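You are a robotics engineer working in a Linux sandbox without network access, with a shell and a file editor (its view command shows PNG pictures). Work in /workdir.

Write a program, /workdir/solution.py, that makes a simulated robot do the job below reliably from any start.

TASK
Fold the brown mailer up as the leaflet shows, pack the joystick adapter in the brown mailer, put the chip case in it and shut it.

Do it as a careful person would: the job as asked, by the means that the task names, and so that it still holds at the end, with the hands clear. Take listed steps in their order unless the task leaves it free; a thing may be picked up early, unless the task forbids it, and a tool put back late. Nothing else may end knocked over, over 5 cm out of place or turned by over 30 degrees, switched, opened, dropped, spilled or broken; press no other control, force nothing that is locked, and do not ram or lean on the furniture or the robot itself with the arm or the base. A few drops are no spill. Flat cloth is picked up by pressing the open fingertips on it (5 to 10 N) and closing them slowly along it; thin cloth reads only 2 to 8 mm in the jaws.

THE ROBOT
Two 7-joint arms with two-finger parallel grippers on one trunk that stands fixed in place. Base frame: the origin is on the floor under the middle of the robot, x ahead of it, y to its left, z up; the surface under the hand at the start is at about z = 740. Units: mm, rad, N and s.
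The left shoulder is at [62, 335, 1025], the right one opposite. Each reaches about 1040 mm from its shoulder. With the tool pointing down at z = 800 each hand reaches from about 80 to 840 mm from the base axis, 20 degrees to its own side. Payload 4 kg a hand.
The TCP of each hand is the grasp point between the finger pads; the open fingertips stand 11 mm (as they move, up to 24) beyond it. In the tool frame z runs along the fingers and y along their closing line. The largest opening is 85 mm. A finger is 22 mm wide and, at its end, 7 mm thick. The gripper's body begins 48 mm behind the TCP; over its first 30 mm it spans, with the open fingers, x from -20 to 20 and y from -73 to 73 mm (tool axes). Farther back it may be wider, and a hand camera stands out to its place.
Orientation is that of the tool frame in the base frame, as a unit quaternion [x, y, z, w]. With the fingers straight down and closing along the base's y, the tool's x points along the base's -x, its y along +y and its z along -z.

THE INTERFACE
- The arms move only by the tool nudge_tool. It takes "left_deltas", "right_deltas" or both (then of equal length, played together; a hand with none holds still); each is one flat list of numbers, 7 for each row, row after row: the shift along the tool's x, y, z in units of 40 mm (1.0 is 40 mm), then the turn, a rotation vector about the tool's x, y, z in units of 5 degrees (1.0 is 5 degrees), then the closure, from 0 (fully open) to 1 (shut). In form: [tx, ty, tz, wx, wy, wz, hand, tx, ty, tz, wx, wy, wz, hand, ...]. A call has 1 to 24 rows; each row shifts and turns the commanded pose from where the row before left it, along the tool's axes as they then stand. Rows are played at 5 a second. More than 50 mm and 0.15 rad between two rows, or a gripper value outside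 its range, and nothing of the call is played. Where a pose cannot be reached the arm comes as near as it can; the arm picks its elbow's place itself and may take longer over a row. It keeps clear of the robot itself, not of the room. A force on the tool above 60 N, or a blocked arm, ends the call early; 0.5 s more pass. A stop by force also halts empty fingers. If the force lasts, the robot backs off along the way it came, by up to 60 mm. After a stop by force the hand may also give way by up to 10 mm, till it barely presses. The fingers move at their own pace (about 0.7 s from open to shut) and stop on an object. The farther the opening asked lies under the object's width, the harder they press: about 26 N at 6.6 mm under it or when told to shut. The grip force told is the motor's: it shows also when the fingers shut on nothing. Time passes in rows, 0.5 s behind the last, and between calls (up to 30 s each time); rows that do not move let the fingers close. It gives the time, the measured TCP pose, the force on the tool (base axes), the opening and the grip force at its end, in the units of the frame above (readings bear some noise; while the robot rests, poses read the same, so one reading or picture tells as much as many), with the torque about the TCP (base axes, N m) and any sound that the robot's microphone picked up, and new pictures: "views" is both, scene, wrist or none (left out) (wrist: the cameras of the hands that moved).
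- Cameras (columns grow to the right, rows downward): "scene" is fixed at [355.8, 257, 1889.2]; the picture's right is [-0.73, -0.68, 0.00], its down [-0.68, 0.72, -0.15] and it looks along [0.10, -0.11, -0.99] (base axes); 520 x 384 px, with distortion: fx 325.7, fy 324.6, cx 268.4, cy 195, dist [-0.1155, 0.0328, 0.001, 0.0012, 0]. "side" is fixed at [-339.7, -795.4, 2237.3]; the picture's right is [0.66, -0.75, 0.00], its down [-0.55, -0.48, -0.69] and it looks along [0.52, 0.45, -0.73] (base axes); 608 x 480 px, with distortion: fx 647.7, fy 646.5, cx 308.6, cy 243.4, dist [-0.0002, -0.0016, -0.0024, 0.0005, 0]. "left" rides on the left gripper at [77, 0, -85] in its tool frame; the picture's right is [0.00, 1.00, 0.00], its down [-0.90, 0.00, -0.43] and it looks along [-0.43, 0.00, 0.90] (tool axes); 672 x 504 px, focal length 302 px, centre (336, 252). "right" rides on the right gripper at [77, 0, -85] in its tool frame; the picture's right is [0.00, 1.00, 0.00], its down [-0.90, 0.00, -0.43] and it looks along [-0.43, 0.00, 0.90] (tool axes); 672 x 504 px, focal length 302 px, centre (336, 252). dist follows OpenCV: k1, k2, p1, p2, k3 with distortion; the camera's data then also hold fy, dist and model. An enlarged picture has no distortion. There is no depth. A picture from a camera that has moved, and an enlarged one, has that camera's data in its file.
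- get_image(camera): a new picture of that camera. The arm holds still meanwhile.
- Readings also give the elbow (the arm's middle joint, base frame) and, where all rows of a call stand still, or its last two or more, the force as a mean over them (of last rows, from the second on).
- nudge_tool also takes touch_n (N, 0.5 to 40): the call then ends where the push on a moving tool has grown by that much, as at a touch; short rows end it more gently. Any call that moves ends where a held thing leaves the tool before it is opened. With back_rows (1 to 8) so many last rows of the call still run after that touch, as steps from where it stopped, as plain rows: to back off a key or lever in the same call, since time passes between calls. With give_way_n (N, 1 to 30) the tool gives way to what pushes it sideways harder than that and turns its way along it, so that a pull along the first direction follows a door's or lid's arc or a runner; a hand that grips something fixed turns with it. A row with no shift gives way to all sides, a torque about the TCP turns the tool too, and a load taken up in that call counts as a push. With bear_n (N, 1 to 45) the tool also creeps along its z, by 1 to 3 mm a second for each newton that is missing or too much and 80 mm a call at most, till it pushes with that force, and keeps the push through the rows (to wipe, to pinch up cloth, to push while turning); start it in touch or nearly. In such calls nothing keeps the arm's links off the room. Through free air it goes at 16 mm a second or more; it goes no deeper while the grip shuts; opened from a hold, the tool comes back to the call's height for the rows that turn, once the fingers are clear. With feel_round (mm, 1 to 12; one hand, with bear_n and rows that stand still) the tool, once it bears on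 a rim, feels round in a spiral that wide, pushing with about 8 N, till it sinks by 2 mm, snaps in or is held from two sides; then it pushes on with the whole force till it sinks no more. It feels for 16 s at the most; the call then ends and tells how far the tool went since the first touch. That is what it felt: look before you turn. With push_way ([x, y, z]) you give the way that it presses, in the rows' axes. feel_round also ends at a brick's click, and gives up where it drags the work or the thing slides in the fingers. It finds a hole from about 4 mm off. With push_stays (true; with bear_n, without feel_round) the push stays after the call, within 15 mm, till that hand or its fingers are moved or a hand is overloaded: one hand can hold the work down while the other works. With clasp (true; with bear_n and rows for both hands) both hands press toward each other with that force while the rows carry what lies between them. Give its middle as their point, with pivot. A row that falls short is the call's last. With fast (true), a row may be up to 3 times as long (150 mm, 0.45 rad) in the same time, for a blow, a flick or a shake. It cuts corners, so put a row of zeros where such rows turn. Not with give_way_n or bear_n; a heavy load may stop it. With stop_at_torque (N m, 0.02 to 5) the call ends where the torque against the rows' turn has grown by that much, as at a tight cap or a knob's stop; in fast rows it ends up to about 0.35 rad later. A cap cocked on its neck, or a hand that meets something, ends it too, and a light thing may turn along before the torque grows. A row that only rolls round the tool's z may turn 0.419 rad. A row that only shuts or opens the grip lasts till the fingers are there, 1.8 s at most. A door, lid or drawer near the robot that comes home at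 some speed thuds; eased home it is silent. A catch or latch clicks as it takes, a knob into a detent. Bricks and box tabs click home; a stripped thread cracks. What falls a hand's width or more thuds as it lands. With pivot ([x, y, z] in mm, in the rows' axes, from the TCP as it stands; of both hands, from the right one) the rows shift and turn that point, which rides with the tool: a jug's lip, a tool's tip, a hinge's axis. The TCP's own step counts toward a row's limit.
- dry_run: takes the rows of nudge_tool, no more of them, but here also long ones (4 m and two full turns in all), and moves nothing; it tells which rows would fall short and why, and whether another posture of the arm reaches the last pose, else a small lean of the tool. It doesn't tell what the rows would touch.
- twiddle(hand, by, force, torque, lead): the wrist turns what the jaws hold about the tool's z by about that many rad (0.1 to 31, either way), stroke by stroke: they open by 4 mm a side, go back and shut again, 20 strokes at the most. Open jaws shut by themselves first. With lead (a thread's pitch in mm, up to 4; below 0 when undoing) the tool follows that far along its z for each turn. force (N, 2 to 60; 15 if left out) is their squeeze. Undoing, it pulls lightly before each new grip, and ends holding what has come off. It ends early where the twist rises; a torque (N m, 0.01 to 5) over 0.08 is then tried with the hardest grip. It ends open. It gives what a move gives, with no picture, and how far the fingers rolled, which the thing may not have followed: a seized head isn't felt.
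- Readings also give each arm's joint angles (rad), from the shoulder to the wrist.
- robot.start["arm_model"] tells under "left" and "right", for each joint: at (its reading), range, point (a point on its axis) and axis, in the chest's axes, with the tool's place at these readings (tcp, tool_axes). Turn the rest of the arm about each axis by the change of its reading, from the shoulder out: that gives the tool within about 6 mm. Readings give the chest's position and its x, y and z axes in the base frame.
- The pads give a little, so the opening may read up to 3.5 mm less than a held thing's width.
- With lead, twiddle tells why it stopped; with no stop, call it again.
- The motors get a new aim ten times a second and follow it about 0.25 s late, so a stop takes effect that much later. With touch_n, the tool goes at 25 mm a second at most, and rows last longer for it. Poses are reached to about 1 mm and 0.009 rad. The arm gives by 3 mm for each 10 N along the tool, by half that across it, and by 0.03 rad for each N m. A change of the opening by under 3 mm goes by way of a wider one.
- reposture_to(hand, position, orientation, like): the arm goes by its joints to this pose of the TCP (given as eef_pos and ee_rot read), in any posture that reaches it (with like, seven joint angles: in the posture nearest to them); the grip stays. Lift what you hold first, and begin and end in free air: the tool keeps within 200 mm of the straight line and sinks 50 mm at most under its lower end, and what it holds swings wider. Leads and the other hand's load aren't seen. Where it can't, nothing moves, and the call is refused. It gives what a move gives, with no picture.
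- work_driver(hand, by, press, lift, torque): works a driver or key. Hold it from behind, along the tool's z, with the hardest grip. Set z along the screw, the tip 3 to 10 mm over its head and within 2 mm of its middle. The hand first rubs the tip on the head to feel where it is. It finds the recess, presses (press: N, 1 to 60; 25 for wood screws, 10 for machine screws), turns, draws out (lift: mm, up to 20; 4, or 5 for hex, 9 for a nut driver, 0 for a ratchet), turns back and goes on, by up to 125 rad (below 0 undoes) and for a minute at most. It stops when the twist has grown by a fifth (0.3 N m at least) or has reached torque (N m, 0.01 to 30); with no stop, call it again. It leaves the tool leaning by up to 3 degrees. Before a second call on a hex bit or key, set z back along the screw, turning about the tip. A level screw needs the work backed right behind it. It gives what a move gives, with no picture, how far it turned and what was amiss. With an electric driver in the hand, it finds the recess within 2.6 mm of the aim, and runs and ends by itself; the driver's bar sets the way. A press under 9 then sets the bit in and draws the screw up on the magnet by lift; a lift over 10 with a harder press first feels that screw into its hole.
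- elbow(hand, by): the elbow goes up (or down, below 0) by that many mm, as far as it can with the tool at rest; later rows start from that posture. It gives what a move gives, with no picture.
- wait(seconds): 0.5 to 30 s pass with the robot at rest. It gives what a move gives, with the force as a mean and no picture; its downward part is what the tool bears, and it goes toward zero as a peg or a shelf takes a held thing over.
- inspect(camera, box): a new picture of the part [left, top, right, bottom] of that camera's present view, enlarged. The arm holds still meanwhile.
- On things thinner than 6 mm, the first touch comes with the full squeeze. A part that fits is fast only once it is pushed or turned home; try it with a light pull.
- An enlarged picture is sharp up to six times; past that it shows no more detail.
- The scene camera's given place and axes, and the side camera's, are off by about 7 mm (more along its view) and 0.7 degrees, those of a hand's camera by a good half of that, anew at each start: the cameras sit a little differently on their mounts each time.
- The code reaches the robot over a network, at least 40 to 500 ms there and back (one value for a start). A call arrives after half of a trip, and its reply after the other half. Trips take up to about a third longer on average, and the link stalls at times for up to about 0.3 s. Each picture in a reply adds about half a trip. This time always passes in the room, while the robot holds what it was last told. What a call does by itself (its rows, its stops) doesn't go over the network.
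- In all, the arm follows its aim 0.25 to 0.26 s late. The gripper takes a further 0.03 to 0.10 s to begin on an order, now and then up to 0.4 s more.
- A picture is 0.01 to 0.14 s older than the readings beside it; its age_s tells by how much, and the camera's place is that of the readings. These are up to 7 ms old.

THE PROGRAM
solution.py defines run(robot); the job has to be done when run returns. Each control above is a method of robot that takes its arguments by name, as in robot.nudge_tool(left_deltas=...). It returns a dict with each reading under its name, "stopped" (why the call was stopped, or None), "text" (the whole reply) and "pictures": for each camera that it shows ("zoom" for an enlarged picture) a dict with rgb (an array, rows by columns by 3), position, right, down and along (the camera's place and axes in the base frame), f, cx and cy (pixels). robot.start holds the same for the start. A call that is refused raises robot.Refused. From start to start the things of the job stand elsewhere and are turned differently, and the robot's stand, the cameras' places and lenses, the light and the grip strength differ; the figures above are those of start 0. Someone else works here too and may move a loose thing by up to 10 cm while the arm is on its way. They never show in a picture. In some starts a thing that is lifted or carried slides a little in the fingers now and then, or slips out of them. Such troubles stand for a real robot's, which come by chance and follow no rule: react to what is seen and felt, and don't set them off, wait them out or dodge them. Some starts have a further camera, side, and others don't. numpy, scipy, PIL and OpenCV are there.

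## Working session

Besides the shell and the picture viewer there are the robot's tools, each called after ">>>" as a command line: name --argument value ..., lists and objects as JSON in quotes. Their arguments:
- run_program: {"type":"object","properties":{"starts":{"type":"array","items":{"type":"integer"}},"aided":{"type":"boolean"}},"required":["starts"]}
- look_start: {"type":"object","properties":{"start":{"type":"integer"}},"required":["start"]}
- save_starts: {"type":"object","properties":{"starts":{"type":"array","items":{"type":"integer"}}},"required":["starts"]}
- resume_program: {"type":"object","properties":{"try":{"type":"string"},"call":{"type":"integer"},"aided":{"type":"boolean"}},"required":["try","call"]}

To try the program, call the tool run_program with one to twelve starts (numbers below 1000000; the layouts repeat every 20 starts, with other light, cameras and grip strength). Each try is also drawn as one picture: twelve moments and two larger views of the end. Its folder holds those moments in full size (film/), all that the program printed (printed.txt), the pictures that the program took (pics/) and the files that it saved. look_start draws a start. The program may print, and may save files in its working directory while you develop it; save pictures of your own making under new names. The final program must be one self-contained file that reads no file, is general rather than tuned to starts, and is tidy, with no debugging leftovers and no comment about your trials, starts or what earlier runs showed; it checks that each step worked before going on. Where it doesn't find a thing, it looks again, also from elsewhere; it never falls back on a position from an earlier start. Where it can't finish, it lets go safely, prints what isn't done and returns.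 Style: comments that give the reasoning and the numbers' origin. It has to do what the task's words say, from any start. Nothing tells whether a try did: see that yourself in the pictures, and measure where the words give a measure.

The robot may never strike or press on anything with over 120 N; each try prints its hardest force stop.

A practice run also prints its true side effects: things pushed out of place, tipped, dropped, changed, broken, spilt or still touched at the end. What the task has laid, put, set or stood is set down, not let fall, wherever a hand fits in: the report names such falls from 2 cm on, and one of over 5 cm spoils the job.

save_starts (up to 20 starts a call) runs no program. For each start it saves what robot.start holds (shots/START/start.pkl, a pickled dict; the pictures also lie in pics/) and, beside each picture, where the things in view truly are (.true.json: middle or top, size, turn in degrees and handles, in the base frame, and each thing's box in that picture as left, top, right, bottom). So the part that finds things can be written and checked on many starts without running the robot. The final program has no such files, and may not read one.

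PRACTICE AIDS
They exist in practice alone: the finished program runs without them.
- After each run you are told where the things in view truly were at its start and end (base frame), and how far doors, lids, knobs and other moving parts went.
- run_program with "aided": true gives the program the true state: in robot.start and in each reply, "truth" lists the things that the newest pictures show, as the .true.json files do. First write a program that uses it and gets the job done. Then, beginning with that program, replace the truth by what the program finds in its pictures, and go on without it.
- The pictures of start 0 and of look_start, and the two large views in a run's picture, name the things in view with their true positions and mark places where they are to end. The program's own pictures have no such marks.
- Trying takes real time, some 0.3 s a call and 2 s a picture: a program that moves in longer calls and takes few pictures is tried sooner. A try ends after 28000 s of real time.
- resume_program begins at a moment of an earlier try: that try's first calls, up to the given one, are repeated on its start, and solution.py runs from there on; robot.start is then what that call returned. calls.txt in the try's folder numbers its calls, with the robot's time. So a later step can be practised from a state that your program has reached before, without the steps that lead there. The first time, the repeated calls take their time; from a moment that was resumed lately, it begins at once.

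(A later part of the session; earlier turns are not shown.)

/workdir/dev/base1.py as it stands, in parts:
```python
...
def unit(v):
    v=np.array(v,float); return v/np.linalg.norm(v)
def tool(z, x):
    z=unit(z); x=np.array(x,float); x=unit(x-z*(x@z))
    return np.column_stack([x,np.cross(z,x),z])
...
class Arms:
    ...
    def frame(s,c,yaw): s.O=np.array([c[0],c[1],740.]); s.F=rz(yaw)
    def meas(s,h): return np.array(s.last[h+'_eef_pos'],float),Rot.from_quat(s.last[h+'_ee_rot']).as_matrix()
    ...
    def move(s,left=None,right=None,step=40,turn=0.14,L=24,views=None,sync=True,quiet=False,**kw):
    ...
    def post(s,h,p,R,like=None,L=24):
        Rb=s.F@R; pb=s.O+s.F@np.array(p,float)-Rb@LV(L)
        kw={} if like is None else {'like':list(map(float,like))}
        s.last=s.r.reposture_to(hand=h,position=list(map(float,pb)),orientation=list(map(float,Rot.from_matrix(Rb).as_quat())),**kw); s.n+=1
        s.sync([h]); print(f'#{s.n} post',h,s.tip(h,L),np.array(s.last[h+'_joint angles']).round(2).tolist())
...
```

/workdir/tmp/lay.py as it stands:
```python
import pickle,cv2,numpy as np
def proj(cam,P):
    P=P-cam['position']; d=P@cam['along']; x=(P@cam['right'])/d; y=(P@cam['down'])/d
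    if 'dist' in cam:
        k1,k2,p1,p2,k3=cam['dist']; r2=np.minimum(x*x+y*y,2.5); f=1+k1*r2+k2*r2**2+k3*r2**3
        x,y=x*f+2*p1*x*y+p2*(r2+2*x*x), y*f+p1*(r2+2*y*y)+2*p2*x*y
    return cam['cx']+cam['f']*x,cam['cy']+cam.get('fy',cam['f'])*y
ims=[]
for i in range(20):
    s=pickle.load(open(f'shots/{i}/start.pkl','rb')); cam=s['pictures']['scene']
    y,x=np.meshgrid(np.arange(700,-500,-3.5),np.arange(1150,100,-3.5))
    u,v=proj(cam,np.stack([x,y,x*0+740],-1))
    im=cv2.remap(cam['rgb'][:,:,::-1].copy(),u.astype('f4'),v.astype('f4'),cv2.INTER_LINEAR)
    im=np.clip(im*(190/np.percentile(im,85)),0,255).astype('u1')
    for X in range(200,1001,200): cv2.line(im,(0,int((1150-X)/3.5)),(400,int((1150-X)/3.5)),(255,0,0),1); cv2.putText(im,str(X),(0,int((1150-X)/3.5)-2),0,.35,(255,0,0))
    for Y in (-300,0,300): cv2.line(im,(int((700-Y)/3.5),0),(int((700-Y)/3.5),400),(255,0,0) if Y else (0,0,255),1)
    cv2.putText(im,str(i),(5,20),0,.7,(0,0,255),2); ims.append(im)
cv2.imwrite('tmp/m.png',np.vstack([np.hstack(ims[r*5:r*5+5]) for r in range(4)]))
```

View /workdir/tmp/m.png

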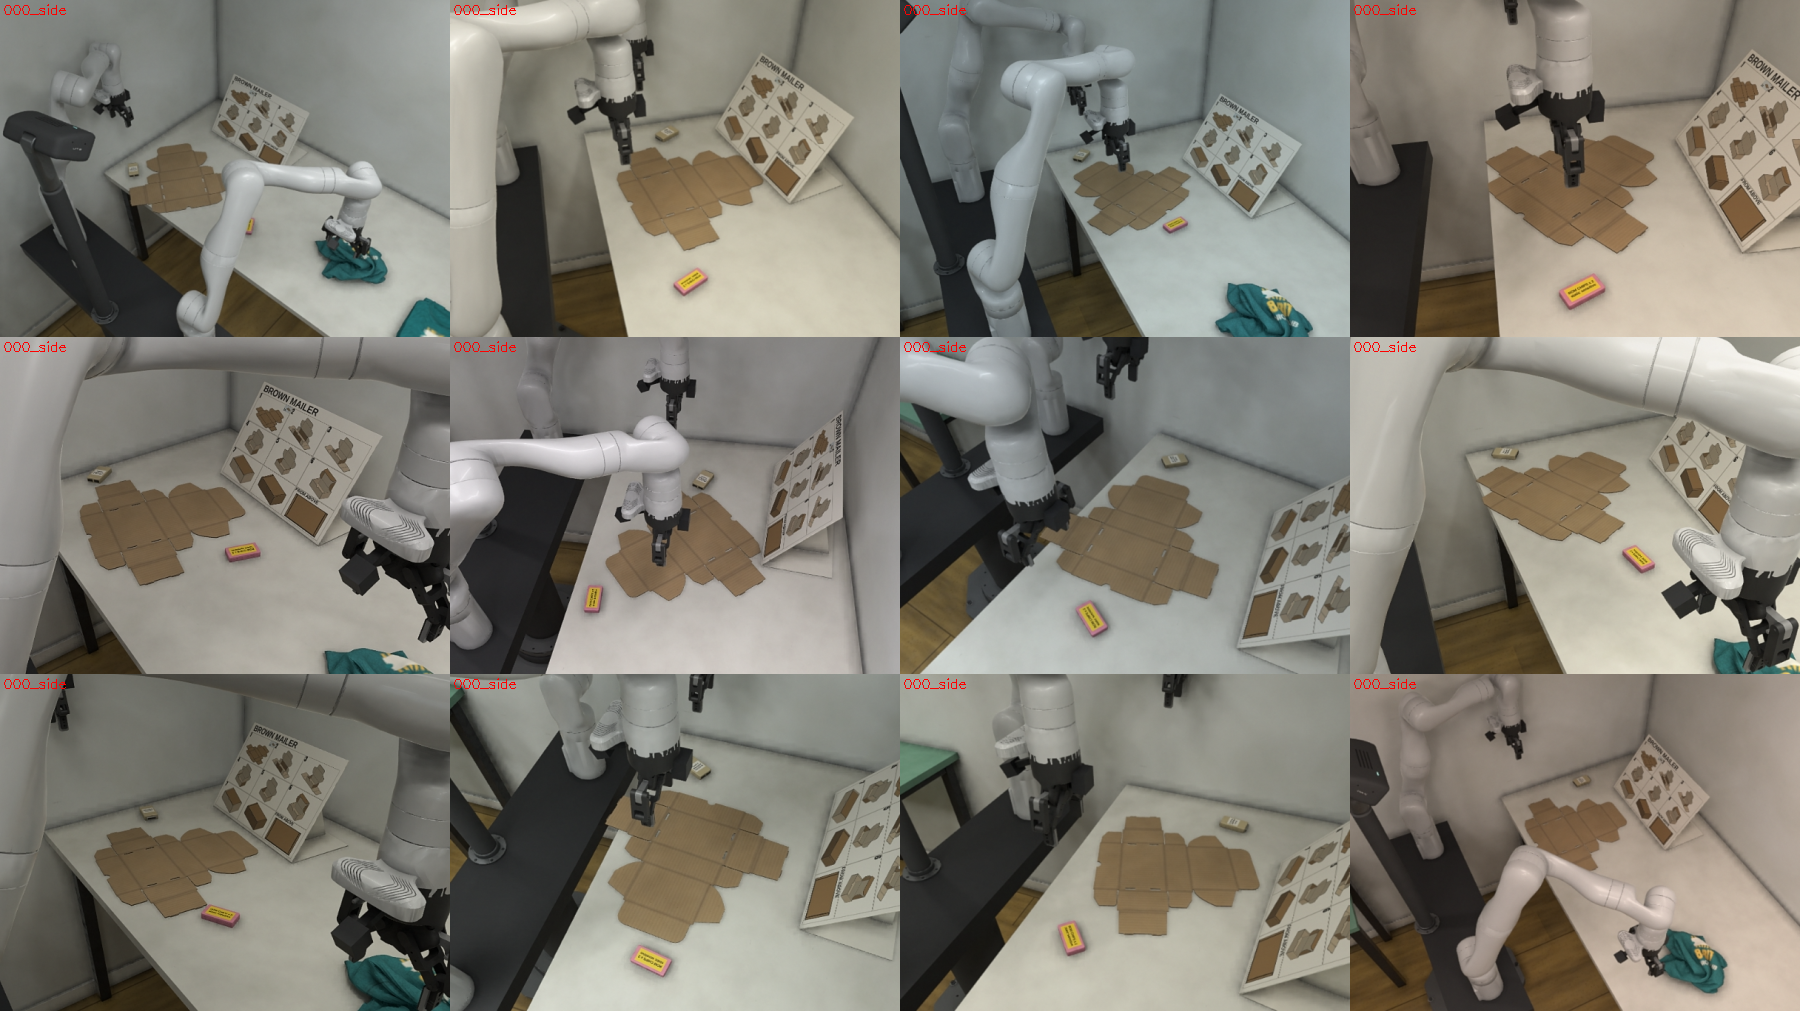

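```bash
cd /workdir; python3 tmp/lay.py; python3 - <<'EOF'
import json,glob
for n in range(20):
    T={}
    for f in glob.glob(f'/workdir/shots/{n}/pics/*.true.json'):
        for t in json.load(open(f))['things']: T[t['name']]=t
    o=[k for k in T if not k.startswith('brown mailer ')]
    print(n,*[f"{k[:8]} {[int(x) for x in T[k].get('centre',T[k].get('top'))[:2]]} {T[k].get('yaw')}" for k in sorted(o)],sep=' | ')
EOF
```

```text
0 | brown ma [528, 219] -35.0 | chip cas [545, -115] 120.0 | joystick [461, 457] 143.0 | teal clu [668, -507] None
1 | brown ma [513, 129] -81.0 | chip cas [486, -200] 114.0 | joystick [580, 409] -60.0
2 | brown ma [605, 67] 25.0 | chip cas [638, -116] -79.0 | joystick [501, 410] 134.0
3 | brown ma [477, 174] -57.0 | chip cas [468, -116] -70.0 | joystick [535, 485] 13.0
4 | brown ma [507, 218] -101.0 | chip cas [657, -33] 71.0 | joystick [540, 497] 127.0 | teal clu [618, -507] None
5 | brown ma [583, 62] 132.0 | chip cas [329, -197] 6.0 | joystick [564, 288] 157.0
6 | brown ma [546, 13] 8.0 | chip cas [582, -186] 65.0 | joystick [488, 382] 136.0
7 | brown ma [513, 213] -61.0 | chip cas [627, -94] 8.0 | joystick [478, 489] -122.0 | teal clu [668, -507] None
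8 | brown ma [577, 237] -97.0 | chip cas [595, -46] -153.0 | folded c [636, -808] -91.0 | joystick [716, 511] -14.0 | teal clu [718, -457] None
9 | brown ma [403, 192] 175.0 | chip cas [411, -147] 82.0 | joystick [339, 412] -120.0
10 | brown ma [453, 212] -72.0 | chip cas [389, -63] -138.0 | joystick [646, 471] 82.0
11 | brown ma [563, 175] -88.0 | chip cas [609, -160] -170.0 | joystick [785, 424] 94.0 | teal clu [718, -557] None
12 | brown ma [478, 192] -82.0 | chip cas [622, -39] -52.0 | folded c [536, -858] -91.0 | joystick [472, 473] 98.0 | teal clu [618, -507] None
13 | brown ma [469, 41] 33.0 | chip cas [474, -206] -108.0 | joystick [519, 412] 4.0
14 | brown ma [530, 235] -110.0 | chip cas [552, -58] -155.0 | joystick [420, 450] -75.0
15 | brown ma [380, 136] -113.0 | chip cas [325, -147] 144.0 | joystick [553, 405] 142.0
16 | brown ma [478, 65] -79.0 | chip cas [435, -211] 39.0 | joystick [417, 369] 88.0
17 | brown ma [551, 73] -28.0 | chip cas [443, -183] 9.0 | joystick [457, 336] -22.0
18 | brown ma [516, 124] -31.0 | chip cas [544, -187] -111.0 | joystick [426, 334] 156.0
19 | brown ma [461, 148] -39.0 | chip cas [446, -108] -109.0 | joystick [557, 463] 10.0
```

View /workdir/tmp/m.png

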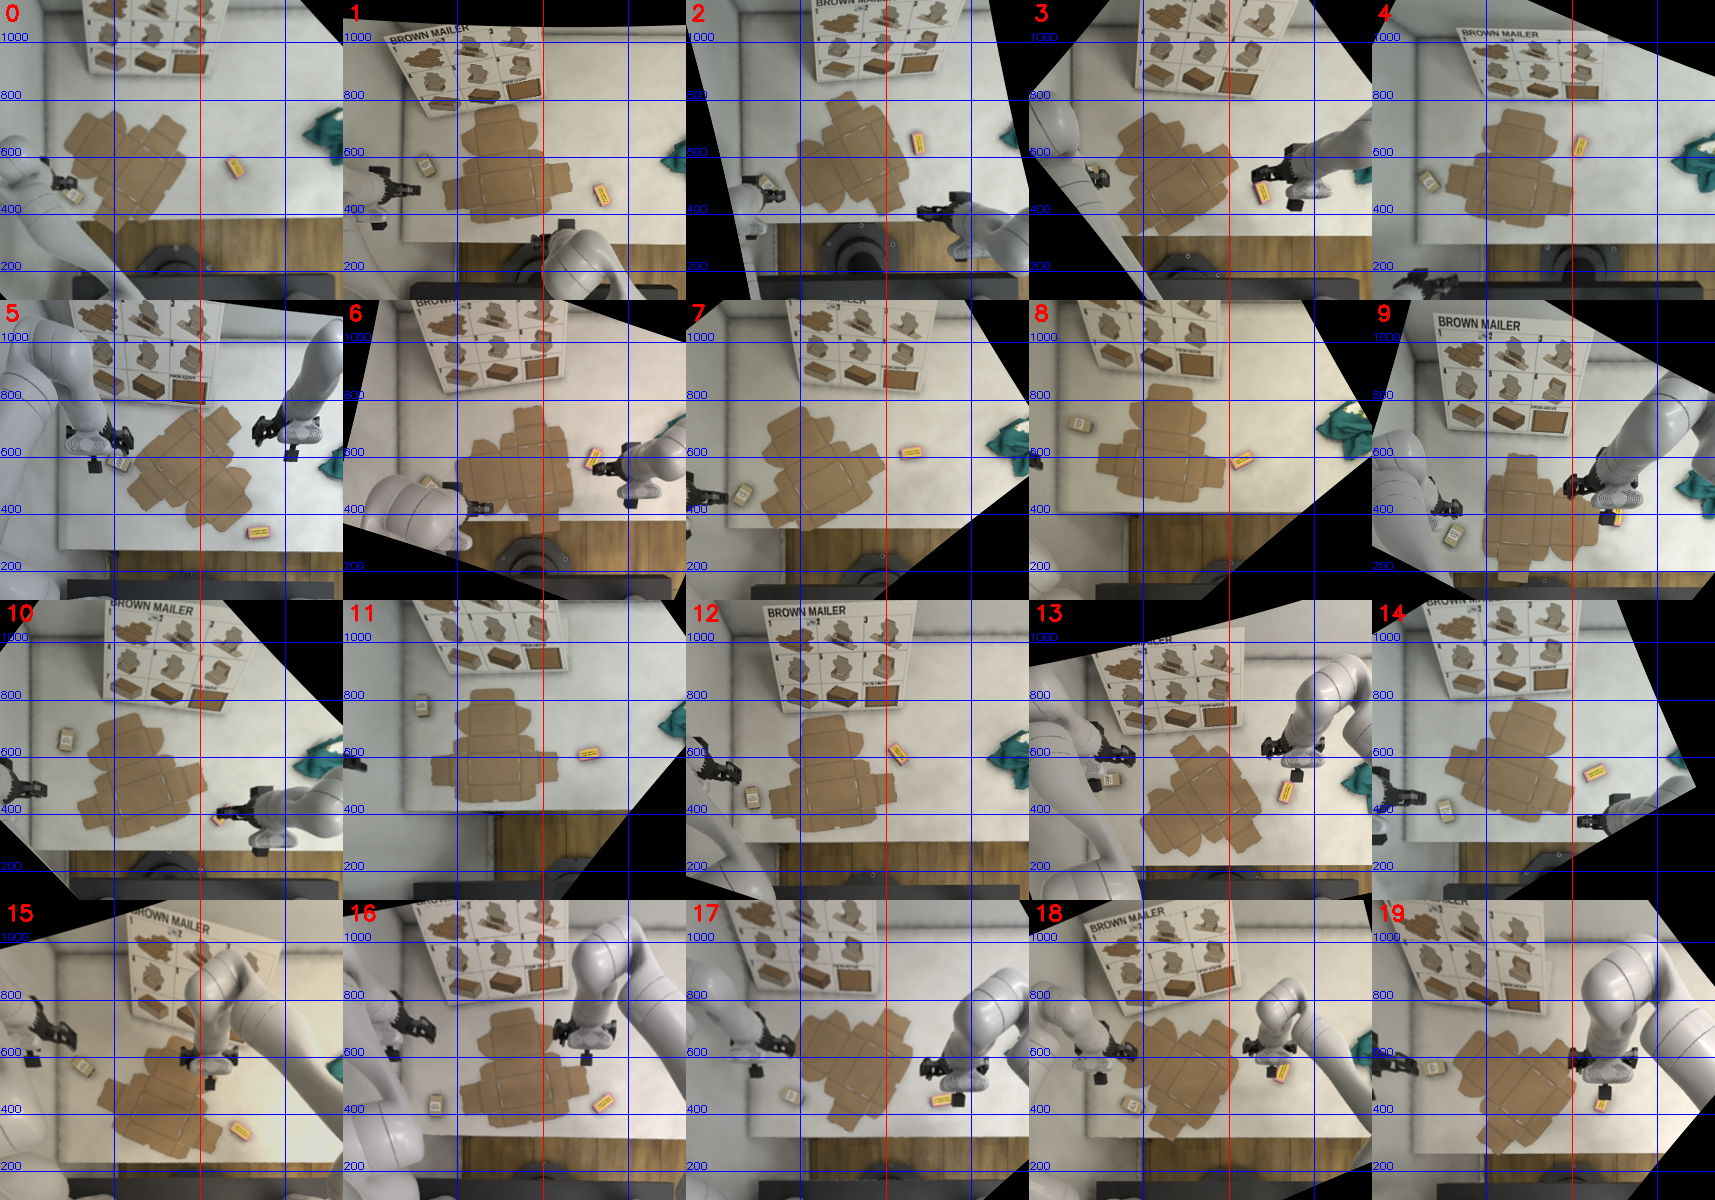

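```bash
cd /workdir
cat dev/base1.py > solution.py; cat >> solution.py <<'EOF'
def run(robot):
    a=Arms(robot); a.frame((0,0),0); a.O[2]=0
    cam=robot.start['pictures'].get('side')
    if cam is None: return
    P=np.array([480,20,1000.])
    d=unit(P-cam['position']); z=unit(np.cross(d,(0,0,1)))
    a.move(right=[((480,-450,1000),None)])
    def shot(name):
        r=robot.get_image(camera='side'); c=r['pictures']['side']
        p,R=a.meas('left'); q=p-R[:,2]*90-c['position']
        u=c['cx']+c['f']*(q@c['right'])/(q@c['along']); v=c['cy']+c['f']*(q@c['down'])/(q@c['along'])
        s=190*c['f']/(q@c['along'])
        r=robot.inspect(camera='side',box=[int(u-s),int(v-s*0.75),int(u+s),int(v+s*0.75)])
        pickle.dump((r['pictures']['zoom'],p,R),open(name+'.pkl','wb'))
    up=np.cross(z,d)
    if up[2]<0: up=-up
    a.post('left',P,tool(z,up),L=0); shot('y_open')
    a.move(left=[(P,None,1,4)],L=0); shot('y_shut')
    a.move(left=[(P,tool(z,-d))],L=0); shot('x_shut')
    a.move(left=[(P,None,0.5,4)],L=0); shot('x_half')
    a.move(left=[(P,None,0,4)],L=0); shot('x_open')
EOF
```

```text
(no output)
```

>>> run_program --starts '[16,36,56,76]' --aided true

```text
start 16: the program ran to its end; ended at 29 s after 16 calls; force stops 0; side effects: none; picture: runs/021_start16/film.png
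truly, at the start (base frame, mm): brown mailer middle [478.0, 65.0, 741.0], turned -79.0 degrees; joystick adapter middle [417.0, 369.0, 748.0], turned 88.0 degrees; brown mailer inside top [482.0, 66.0, 743.0], turned -79.0 degrees; chip case middle [435.0, -211.0, 748.0], turned 39.0 degrees; brown mailer right wall top middle [508.0, -90.0, 741.0], turned to 0.0 degrees (shut 90.0, open 0.0); brown mailer right inner wall middle [514.0, -123.0, 741.0], turned to 0.0 degrees (shut 90.0, open 0.0); brown mailer right outer wall middle [501.0, -57.0, 741.0], turned to -0.0 degrees (shut 90.0, open 0.0); brown mailer right back ear middle [584.0, -32.0, 741.0], turned to 0.0 degrees (shut 90.0, open 0.0); brown mailer left inner wall middle [442.0, 253.0, 741.0], turned to 0.0 degrees (shut 90.0, open 0.0); brown mailer right front ear middle [415.0, -64.0, 741.0], turned to -0.0 degrees (shut 90.0, open 0.0); brown mailer left back ear middle [540.0, 194.0, 741.0], turned to 0.0 degrees (shut 90.0, open 0.0); brown mailer left wall top middle [448.0, 220.0, 741.0], turned to 0.0 degrees (shut 90.0, open 0.0); brown mailer left lid wing middle [628.0, 200.0, 741.0], turned to 0.0 degrees (shut 90.0, open 0.0); brown mailer left outer wall middle [455.0, 187.0, 741.0], turned to -0.0 degrees (shut 90.0, open 0.0); brown mailer right lid wing middle [668.0, -5.0, 741.0], turned to 0.0 degrees (shut 90.0, open 0.0); brown mailer back wall middle [564.0, 81.0, 741.0], turned to -0.0 degrees (shut 90.0, open 0.0)
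truly, at the end (base frame, mm): brown mailer middle [478.0, 65.0, 741.0], turned -79.0 degrees; joystick adapter middle [417.0, 369.0, 748.0], turned 88.0 degrees; brown mailer inside top [482.0, 66.0, 743.0], turned -79.0 degrees; chip case middle [435.0, -211.0, 748.0], turned 39.0 degrees; brown mailer right outer wall middle [501.0, -57.0, 741.0], turned to -0.0 degrees (shut 90.0, open 0.0); brown mailer front wall middle [393.0, 48.0, 741.0], turned to 0.0 degrees (shut 90.0, open 0.0); brown mailer back wall middle [564.0, 81.0, 741.0], turned to -0.0 degrees (shut 90.0, open 0.0); brown mailer right front ear middle [415.0, -64.0, 741.0], turned to -0.0 degrees (shut 90.0, open 0.0); brown mailer right wall top middle [508.0, -90.0, 741.0], turned to 0.0 degrees (shut 90.0, open 0.0); brown mailer right back ear middle [584.0, -32.0, 741.0], turned to 0.0 degrees (shut 90.0, open 0.0); brown mailer right inner wall middle [514.0, -123.0, 741.0], turned to 0.0 degrees (shut 90.0, open 0.0); teal club t-shirt middle [618.0, -557.0, 766.0]; brown mailer left outer wall middle [455.0, 187.0, 741.0], turned to -0.0 degrees (shut 90.0, open 0.0); brown mailer left front ear middle [372.0, 162.0, 741.0], turned to -0.0 degrees (shut 90.0, open 0.0); brown mailer left back ear middle [540.0, 194.0, 741.0], turned to 0.0 degrees (shut 90.0, open 0.0); brown mailer lid middle [647.0, 97.0, 741.0], turned to -0.0 degrees (shut 90.0, open 0.0)
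truly, parts that move: brown mailer right wall top turns from 90 (shut) to 0 (open) degrees: 0 at the start, 0 to 0 on the way, 0 at the end; brown mailer right inner wall turns from 90 (shut) to 0 (open) degrees: 0 at the start, 0 to 0 on the way, 0 at the end; brown mailer right outer wall turns from 90 (shut) to 0 (open) degrees: -0 at the start, -0 to -0 on the way, -0 at the end; brown mailer right back ear turns from 90 (shut) to 0 (open) degrees: 0 at the start, 0 to 0 on the way, 0 at the end; brown mailer left inner wall turns from 90 (shut) to 0 (open) degrees: 0 at the start, 0 to 0 on the way, 0 at the end; brown mailer right front ear turns from 90 (shut) to 0 (open) degrees: -0 at the start, -0 to -0 on the way, -0 at the end; brown mailer left back ear turns from 90 (shut) to 0 (open) degrees: 0 at the start, 0 to 0 on the way, 0 at the end; brown mailer left wall top turns from 90 (shut) to 0 (open) degrees: 0 at the start, 0 to 0 on the way, 0 at the end
#1 r [ 480. -450. 1000.] -> [ 480.1 -449.1  998.5] e0.0 F [0.1 0.4 0.4] w 85.2  
#2 post left [ 480.2   20.3 1000. ] [1.31, 0.85, 0.35, 2.51, 2.39, 1.52, 2.14]
#3 l [ 480.   20. 1000.] -> [480.5  19.8 999.7] e0.0 F [-0.1 -0.4 -0.2] w 0.0  
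#4 l [ 480.   20. 1000.] -> [479.8  19.1 999.9] e13.9 F [ 0.1 -0.5  0.1] w 0.0  
#5 l [ 480.   20. 1000.] -> [ 480.5   20.3 1000.2] e0.0 F [0.9 0.3 1. ] w 43.2  
#6 l [ 480.   20. 1000.] -> [ 479.5   20.  1000.2] e0.2 F [ 0.  -0.4  0. ] w 85.3

start 36: the program ran to its end; ended at 31 s after 16 calls; force stops 0; side effects: none; picture: runs/021_start36/film.png
truly, at the start (base frame, mm): brown mailer middle [478.0, 65.0, 741.0], turned -79.0 degrees; joystick adapter middle [417.0, 369.0, 748.0], turned 88.0 degrees; brown mailer inside top [482.0, 66.0, 743.0], turned -79.0 degrees; chip case middle [435.0, -211.0, 748.0], turned 39.0 degrees; brown mailer left inner wall middle [442.0, 253.0, 741.0], turned to 0.0 degrees (shut 90.0, open 0.0); brown mailer left back ear middle [540.0, 194.0, 741.0], turned to 0.0 degrees (shut 90.0, open 0.0); brown mailer left wall top middle [448.0, 220.0, 741.0], turned to 0.0 degrees (shut 90.0, open 0.0); brown mailer left lid wing middle [628.0, 200.0, 741.0], turned to 0.0 degrees (shut 90.0, open 0.0); brown mailer left outer wall middle [455.0, 187.0, 741.0], turned to -0.0 degrees (shut 90.0, open 0.0); brown mailer right front ear middle [415.0, -64.0, 741.0], turned to -0.0 degrees (shut 90.0, open 0.0); brown mailer right inner wall middle [514.0, -123.0, 741.0], turned to 0.0 degrees (shut 90.0, open 0.0); brown mailer right wall top middle [508.0, -90.0, 741.0], turned to 0.0 degrees (shut 90.0, open 0.0); brown mailer right outer wall middle [501.0, -57.0, 741.0], turned to -0.0 degrees (shut 90.0, open 0.0); brown mailer left front ear middle [372.0, 162.0, 741.0], turned to -0.0 degrees (shut 90.0, open 0.0); brown mailer back wall middle [564.0, 81.0, 741.0], turned to -0.0 degrees (shut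 90.0, open 0.0); brown mailer lid middle [647.0, 97.0, 741.0], turned to -0.0 degrees (shut 90.0, open 0.0)
truly, at the end (base frame, mm): brown mailer middle [478.0, 65.0, 741.0], turned -79.0 degrees; joystick adapter middle [417.0, 369.0, 748.0], turned 88.0 degrees; brown mailer inside top [482.0, 66.0, 743.0], turned -79.0 degrees; chip case middle [435.0, -211.0, 748.0], turned 39.0 degrees; brown mailer right outer wall middle [501.0, -57.0, 741.0], turned to -0.0 degrees (shut 90.0, open 0.0); brown mailer front wall middle [393.0, 49.0, 741.0], turned to 0.0 degrees (shut 90.0, open 0.0); brown mailer back wall middle [564.0, 81.0, 741.0], turned to -0.0 degrees (shut 90.0, open 0.0); brown mailer right front ear middle [415.0, -64.0, 741.0], turned to -0.0 degrees (shut 90.0, open 0.0); brown mailer right wall top middle [508.0, -90.0, 741.0], turned to 0.0 degrees (shut 90.0, open 0.0); brown mailer right back ear middle [584.0, -32.0, 741.0], turned to 0.0 degrees (shut 90.0, open 0.0); brown mailer right inner wall middle [514.0, -123.0, 741.0], turned to 0.0 degrees (shut 90.0, open 0.0); brown mailer left outer wall middle [455.0, 187.0, 741.0], turned to -0.0 degrees (shut 90.0, open 0.0); teal club t-shirt middle [618.0, -557.0, 766.0]; brown mailer left front ear middle [372.0, 162.0, 741.0], turned to -0.0 degrees (shut 90.0, open 0.0); brown mailer lid middle [647.0, 97.0, 741.0], turned to -0.0 degrees (shut 90.0, open 0.0); brown mailer left back ear middle [540.0, 194.0, 741.0], turned to 0.0 degrees (shut 90.0, open 0.0)
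truly, parts that move: brown mailer left inner wall turns from 90 (shut) to 0 (open) degrees: 0 at the start, 0 to 0 on the way, 0 at the end; brown mailer left back ear turns from 90 (shut) to 0 (open) degrees: 0 at the start, 0 to 0 on the way, 0 at the end; brown mailer left wall top turns from 90 (shut) to 0 (open) degrees: 0 at the start, 0 to 0 on the way, 0 at the end; brown mailer left lid wing turns from 90 (shut) to 0 (open) degrees: 0 at the start, 0 to 0 on the way, 0 at the end; brown mailer left outer wall turns from 90 (shut) to 0 (open) degrees: -0 at the start, -0 to -0 on the way, -0 at the end; brown mailer right front ear turns from 90 (shut) to 0 (open) degrees: -0 at the start, -0 to -0 on the way, -0 at the end; brown mailer right inner wall turns from 90 (shut) to 0 (open) degrees: 0 at the start, 0 to 0 on the way, 0 at the end; brown mailer right wall top turns from 90 (shut) to 0 (open) degrees: 0 at the start, 0 to 0 on the way, 0 at the end
#1 r [ 480. -450. 1000.] -> [ 479.1 -449.8 1001. ] e0.1 F [0.6 0.2 0. ] w 85.3  
#2 post left [ 480.7   19.5 1000.4] [-1.39, -1.56, -1.65, 2.53, 3.06, 1.18, 0.98]
#3 l [ 480.   20. 1000.] -> [480.3  19.4 999.3] e0.0 F [0.5 0.2 0.4] w 0.4  
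#4 l [ 480.   20. 1000.] -> [480.5  19.8 999.7] e0.3 F [ 0.4 -0.3  0.6] w 0.4  
#5 l [ 480.   20. 1000.] -> [ 480.4   19.9 1000.7] e0.4 F [ 0.  -0.6 -0.1] w 43.2  
#6 l [ 480.   20. 1000.] -> [ 480.4   20.  1000.3] e0.2 F [-0.2 -0.6 -0.5] w 85.2

start 56: the program crashed; ended at 4 s after 2 calls; force stops 0; side effects: none; picture: runs/021_start56/film.png
truly, at the start (base frame, mm): brown mailer middle [478.0, 65.0, 741.0], turned -79.0 degrees; joystick adapter middle [417.0, 369.0, 748.0], turned 88.0 degrees; brown mailer inside top [482.0, 66.0, 743.0], turned -79.0 degrees; chip case middle [435.0, -211.0, 748.0], turned 39.0 degrees; brown mailer left inner wall middle [442.0, 253.0, 741.0], turned to 0.0 degrees (shut 90.0, open 0.0); brown mailer left back ear middle [540.0, 194.0, 741.0], turned to 0.0 degrees (shut 90.0, open 0.0); brown mailer left lid wing middle [628.0, 200.0, 741.0], turned to 0.0 degrees (shut 90.0, open 0.0); brown mailer left wall top middle [448.0, 220.0, 741.0], turned to 0.0 degrees (shut 90.0, open 0.0); brown mailer left outer wall middle [455.0, 187.0, 741.0], turned to -0.0 degrees (shut 90.0, open 0.0); brown mailer right inner wall middle [514.0, -123.0, 741.0], turned to 0.0 degrees (shut 90.0, open 0.0); brown mailer right front ear middle [415.0, -64.0, 741.0], turned to -0.0 degrees (shut 90.0, open 0.0); brown mailer right wall top middle [508.0, -90.0, 741.0], turned to 0.0 degrees (shut 90.0, open 0.0); brown mailer right outer wall middle [501.0, -57.0, 741.0], turned to -0.0 degrees (shut 90.0, open 0.0); brown mailer right back ear middle [584.0, -32.0, 741.0], turned to 0.0 degrees (shut 90.0, open 0.0); brown mailer front wall middle [393.0, 49.0, 741.0], turned to 0.0 degrees (shut 90.0,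 open 0.0); brown mailer left front ear middle [372.0, 162.0, 741.0], turned to -0.0 degrees (shut 90.0, open 0.0)
truly, at the end (base frame, mm): brown mailer middle [478.0, 65.0, 741.0], turned -79.0 degrees; joystick adapter middle [417.0, 369.0, 748.0], turned 88.0 degrees; brown mailer inside top [482.0, 66.0, 743.0], turned -79.0 degrees; chip case middle [435.0, -211.0, 748.0], turned 39.0 degrees; brown mailer left inner wall middle [442.0, 253.0, 741.0], turned to 0.0 degrees (shut 90.0, open 0.0); teal club t-shirt middle [618.0, -557.0, 766.0]; brown mailer left back ear middle [540.0, 194.0, 741.0], turned to 0.0 degrees (shut 90.0, open 0.0); brown mailer left lid wing middle [628.0, 200.0, 741.0], turned to 0.0 degrees (shut 90.0, open 0.0); brown mailer left wall top middle [448.0, 220.0, 741.0], turned to 0.0 degrees (shut 90.0, open 0.0); brown mailer left outer wall middle [455.0, 187.0, 741.0], turned to -0.0 degrees (shut 90.0, open 0.0); brown mailer lid middle [647.0, 97.0, 741.0], turned to -0.0 degrees (shut 90.0, open 0.0); brown mailer left front ear middle [372.0, 162.0, 741.0], turned to -0.0 degrees (shut 90.0, open 0.0); brown mailer back wall middle [564.0, 81.0, 741.0], turned to -0.0 degrees (shut 90.0, open 0.0); brown mailer tuck flap middle [728.0, 113.0, 741.0], turned to -0.0 degrees (shut 90.0, open 0.0); mailer leaflet middle [892.0, 141.0, 873.0], turned -81.0 degrees; brown mailer right inner wall middle [514.0, -123.0, 741.0], turned to 0.0 degrees (shut 90.0, open 0.0)
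truly, parts that move: brown mailer left inner wall turns from 90 (shut) to 0 (open) degrees: 0 at the start, 0 to 0 on the way, 0 at the end; brown mailer left back ear turns from 90 (shut) to 0 (open) degrees: 0 at the start, 0 to 0 on the way, 0 at the end; brown mailer left lid wing turns from 90 (shut) to 0 (open) degrees: 0 at the start, 0 to 0 on the way, 0 at the end; brown mailer left wall top turns from 90 (shut) to 0 (open) degrees: 0 at the start, 0 to 0 on the way, 0 at the end; brown mailer left outer wall turns from 90 (shut) to 0 (open) degrees: -0 at the start, -0 to -0 on the way, -0 at the end; brown mailer right inner wall turns from 90 (shut) to 0 (open) degrees: 0 at the start, 0 to 0 on the way, 0 at the end; brown mailer right front ear turns from 90 (shut) to 0 (open) degrees: -0 at the start, -0 to -0 on the way, -0 at the end; brown mailer right wall top turns from 90 (shut) to 0 (open) degrees: 0 at the start, 0 to 0 on the way, 0 at the end
#1 r [ 480. -450. 1000.] -> [ 478.7 -449.9 1001. ] e0.1 F [ 0.  -0.2 -0.1] w 85.3  
Traceback (most recent call last):
  File "solution.py", line 97, in run
    a.post('left',P,tool(z,up),L=0); shot('y_open')
    ~~~~~~^^^^^^^^^^^^^^^^^^^^^^^^^
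  File "solution.py", line 75, in post
    s.last=s.r.reposture_to(hand=h,position=list(map(float,pb)),orientation=list(map(float,Rot.from_matrix(Rb).as_quat())),**kw); s.n+=1
           ~~~~~~~~~~~~~~~~^^^^^^^^^^^^^^^^^^^^^^^^^^^^^^^^^^^^^^^^^^^^^^^^^^^^^^^^^^^^^^^^^^^^^^^^^^^^^^^^^^^^^^^^^^^^^^^^^^^^^
Refused: it found no way there; nothing moved

start 76: the program ran to its end; ended at 30 s after 16 calls; force stops 0; side effects: none; picture: runs/021_start76/film.png
truly, at the start (base frame, mm): brown mailer middle [478.0, 65.0, 741.0], turned -79.0 degrees; joystick adapter middle [417.0, 369.0, 748.0], turned 88.0 degrees; brown mailer inside top [482.0, 66.0, 743.0], turned -79.0 degrees; chip case middle [435.0, -211.0, 748.0], turned 39.0 degrees; brown mailer right inner wall middle [514.0, -123.0, 741.0], turned to 0.0 degrees (shut 90.0, open 0.0); brown mailer right wall top middle [508.0, -90.0, 741.0], turned to 0.0 degrees (shut 90.0, open 0.0); brown mailer right outer wall middle [501.0, -57.0, 741.0], turned to -0.0 degrees (shut 90.0, open 0.0); brown mailer right back ear middle [584.0, -32.0, 741.0], turned to 0.0 degrees (shut 90.0, open 0.0); brown mailer right front ear middle [415.0, -64.0, 741.0], turned to -0.0 degrees (shut 90.0, open 0.0); brown mailer left inner wall middle [442.0, 253.0, 741.0], turned to 0.0 degrees (shut 90.0, open 0.0); brown mailer left wall top middle [448.0, 220.0, 741.0], turned to 0.0 degrees (shut 90.0, open 0.0); brown mailer left back ear middle [540.0, 194.0, 741.0], turned to 0.0 degrees (shut 90.0, open 0.0); brown mailer right lid wing middle [668.0, -5.0, 741.0], turned to 0.0 degrees (shut 90.0, open 0.0); brown mailer left lid wing middle [628.0, 200.0, 741.0], turned to 0.0 degrees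 (shut 90.0, open 0.0); brown mailer left outer wall middle [455.0, 187.0, 741.0], turned to -0.0 degrees (shut 90.0, open 0.0); brown mailer back wall middle [564.0, 81.0, 741.0], turned to -0.0 degrees (shut 90.0, open 0.0)
truly, at the end (base frame, mm): brown mailer middle [478.0, 65.0, 741.0], turned -79.0 degrees; joystick adapter middle [417.0, 369.0, 748.0], turned 88.0 degrees; brown mailer inside top [482.0, 66.0, 743.0], turned -79.0 degrees; chip case middle [435.0, -211.0, 748.0], turned 39.0 degrees; brown mailer right outer wall middle [501.0, -57.0, 741.0], turned to -0.0 degrees (shut 90.0, open 0.0); brown mailer front wall middle [393.0, 49.0, 741.0], turned to 0.0 degrees (shut 90.0, open 0.0); brown mailer back wall middle [564.0, 81.0, 741.0], turned to -0.0 degrees (shut 90.0, open 0.0); brown mailer right front ear middle [415.0, -64.0, 741.0], turned to -0.0 degrees (shut 90.0, open 0.0); brown mailer right wall top middle [508.0, -90.0, 741.0], turned to 0.0 degrees (shut 90.0, open 0.0); brown mailer right back ear middle [584.0, -32.0, 741.0], turned to 0.0 degrees (shut 90.0, open 0.0); brown mailer right inner wall middle [514.0, -123.0, 741.0], turned to 0.0 degrees (shut 90.0, open 0.0); brown mailer left outer wall middle [455.0, 187.0, 741.0], turned to -0.0 degrees (shut 90.0, open 0.0); teal club t-shirt middle [618.0, -557.0, 766.0]; brown mailer left front ear middle [372.0, 162.0, 741.0], turned to -0.0 degrees (shut 90.0, open 0.0); brown mailer lid middle [647.0, 97.0, 741.0], turned to -0.0 degrees (shut 90.0, open 0.0); brown mailer left back ear middle [540.0, 194.0, 741.0], turned to 0.0 degrees (shut 90.0, open 0.0)
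truly, parts that move: brown mailer right inner wall turns from 90 (shut) to 0 (open) degrees: 0 at the start, 0 to 0 on the way, 0 at the end; brown mailer right wall top turns from 90 (shut) to 0 (open) degrees: 0 at the start, 0 to 0 on the way, 0 at the end; brown mailer right outer wall turns from 90 (shut) to 0 (open) degrees: -0 at the start, -0 to -0 on the way, -0 at the end; brown mailer right back ear turns from 90 (shut) to 0 (open) degrees: 0 at the start, 0 to 0 on the way, 0 at the end; brown mailer right front ear turns from 90 (shut) to 0 (open) degrees: -0 at the start, -0 to -0 on the way, -0 at the end; brown mailer left inner wall turns from 90 (shut) to 0 (open) degrees: 0 at the start, 0 to 0 on the way, 0 at the end; brown mailer left wall top turns from 90 (shut) to 0 (open) degrees: 0 at the start, 0 to 0 on the way, 0 at the end; brown mailer left back ear turns from 90 (shut) to 0 (open) degrees: 0 at the start, 0 to 0 on the way, 0 at the end
#1 r [ 480. -450. 1000.] -> [ 480.9 -448.7 1000. ] e0.1 F [-0.6 -0.3  0.5] w 84.9  
#2 post left [480.1  20.  999.9] [1.41, 0.86, 0.41, 2.47, 2.3, 1.42, 2.31]
#3 l [ 480.   20. 1000.] -> [480.1  20.1 999.8] e0.0 F [-0.   0.  -0.2] w 0.3  
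#4 l [ 480.   20. 1000.] -> [479.7  20.1 999.4] e34.0 F [-0.4 -0.4 -0.6] w 0.3  
#5 l [ 480.   20. 1000.] -> [ 479.9   20.2 1000.3] e0.2 F [-0.8 -0.5  1.1] w 42.5  
#6 l [ 480.   20. 1000.] -> [ 480.7   19.3 1000.3] e0.0 F [-0.4  0.1 -0.2] w 85.3
```

```bash
cd /workdir; ls -la --time-style=full-iso runs | tail -5; ls runs/021_start16 runs/021_start16/pics
```

```text
drwxr-xr-x  4 agent agent 4096 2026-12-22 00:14:39.456857097 +0000 020_start16
drwxr-xr-x  4 agent agent 4096 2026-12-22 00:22:09.584872610 +0000 021_start16
drwxr-xr-x  4 agent agent 4096 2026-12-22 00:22:11.108872663 +0000 021_start36
drwxr-xr-x  4 agent agent 4096 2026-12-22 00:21:30.100871249 +0000 021_start56
drwxr-xr-x  4 agent agent 4096 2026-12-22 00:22:12.948872726 +0000 021_start76
runs/021_start16:
calls.txt
film
film.png
pics
printed.txt
solution.py
x_half.pkl
x_open.pkl
x_shut.pkl
y_open.pkl
y_shut.pkl

runs/021_start16/pics:
000_left.json
000_left.png
000_right.json
000_right.png
000_scene.json
000_scene.png
000_side.json
000_side.png
004_side.json
004_side.png
005_zoom.json
005_zoom.png
007_side.json
007_side.png
008_zoom.json
008_zoom.png
011_side.json
011_side.png
012_zoom.json
012_zoom.png
014_side.json
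014_side.png
015_zoom.json
015_zoom.png
017_side.json
017_side.png
018_zoom.json
018_zoom.png
```

```bash
cd /workdir; cat > tmp/grip.py <<'EOF'
import pickle,cv2,numpy as np
def proj(cam,P):
    P=P-cam['position']; d=P@cam['along']
    return cam['cx']+cam['f']*(P@cam['right'])/d,cam['cy']+cam['f']*(P@cam['down'])/d
ims=[]
S=2.2
for run,name in [('36','y_shut'),('36','x_shut'),('36','x_half'),('36','x_open')]:
    cam,p,R=pickle.load(open(f'runs/021_start{run}/{name}.pkl','rb'))
    ax=0 if name[0]=='y' else 1
    A,Z=np.meshgrid(np.arange(-100,130,1/S),np.arange(-260,50,1/S))
    P=p+A[...,None]*R[:,ax]+Z[...,None]*R[:,2]
    u,v=proj(cam,P)
    im=cv2.remap(cam['rgb'][:,:,::-1].copy(),u.astype('f4'),v.astype('f4'),cv2.INTER_LINEAR)
    im=(255*(im/255.)**0.55).astype('u1')
    for a in range(-100,130,20):
        x=int((a+100)*S); cv2.line(im,(x,0),(x,999),(255,0,0) if a else (0,0,255),1); cv2.putText(im,str(a),(x,10),0,.35,(255,0,0))
    for z in range(-260,50,20):
        y=int((z+260)*S); cv2.line(im,(0,y),(999,y),(255,0,0) if z else (0,0,255),1); cv2.putText(im,str(z),(0,y),0,.35,(255,0,0))
    ims.append(im)
cv2.imwrite('tmp/m.png',np.hstack(ims))
EOF
python3 tmp/grip.py
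```

```text
(no output)
```

View /workdir/tmp/m.png

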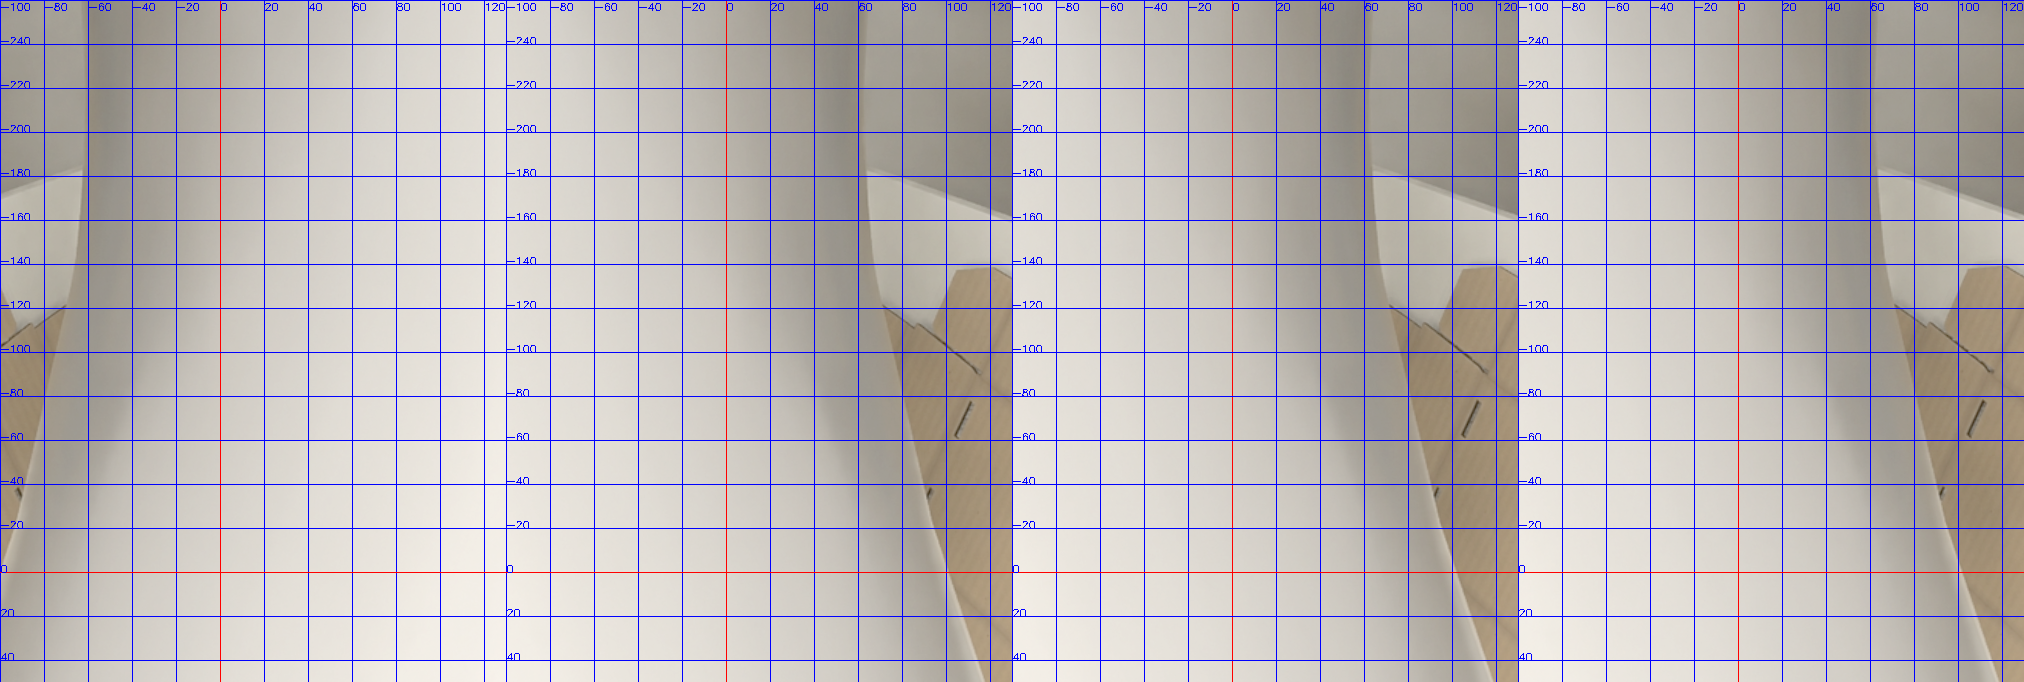

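```bash
cd /workdir; sed -i "s/'36'/'16'/g" tmp/grip.py; python3 tmp/grip.py; cp tmp/m.png tmp/m16.png;  sed -i "s/'16'/'76'/g" tmp/grip.py; python3 tmp/grip.py; python3 -c "
import cv2,numpy as np
cv2.imwrite('tmp/m.png',np.vstack([cv2.imread('tmp/m16.png'),cv2.imread('tmp/m.png')]))"
```

```text
(no output)
```

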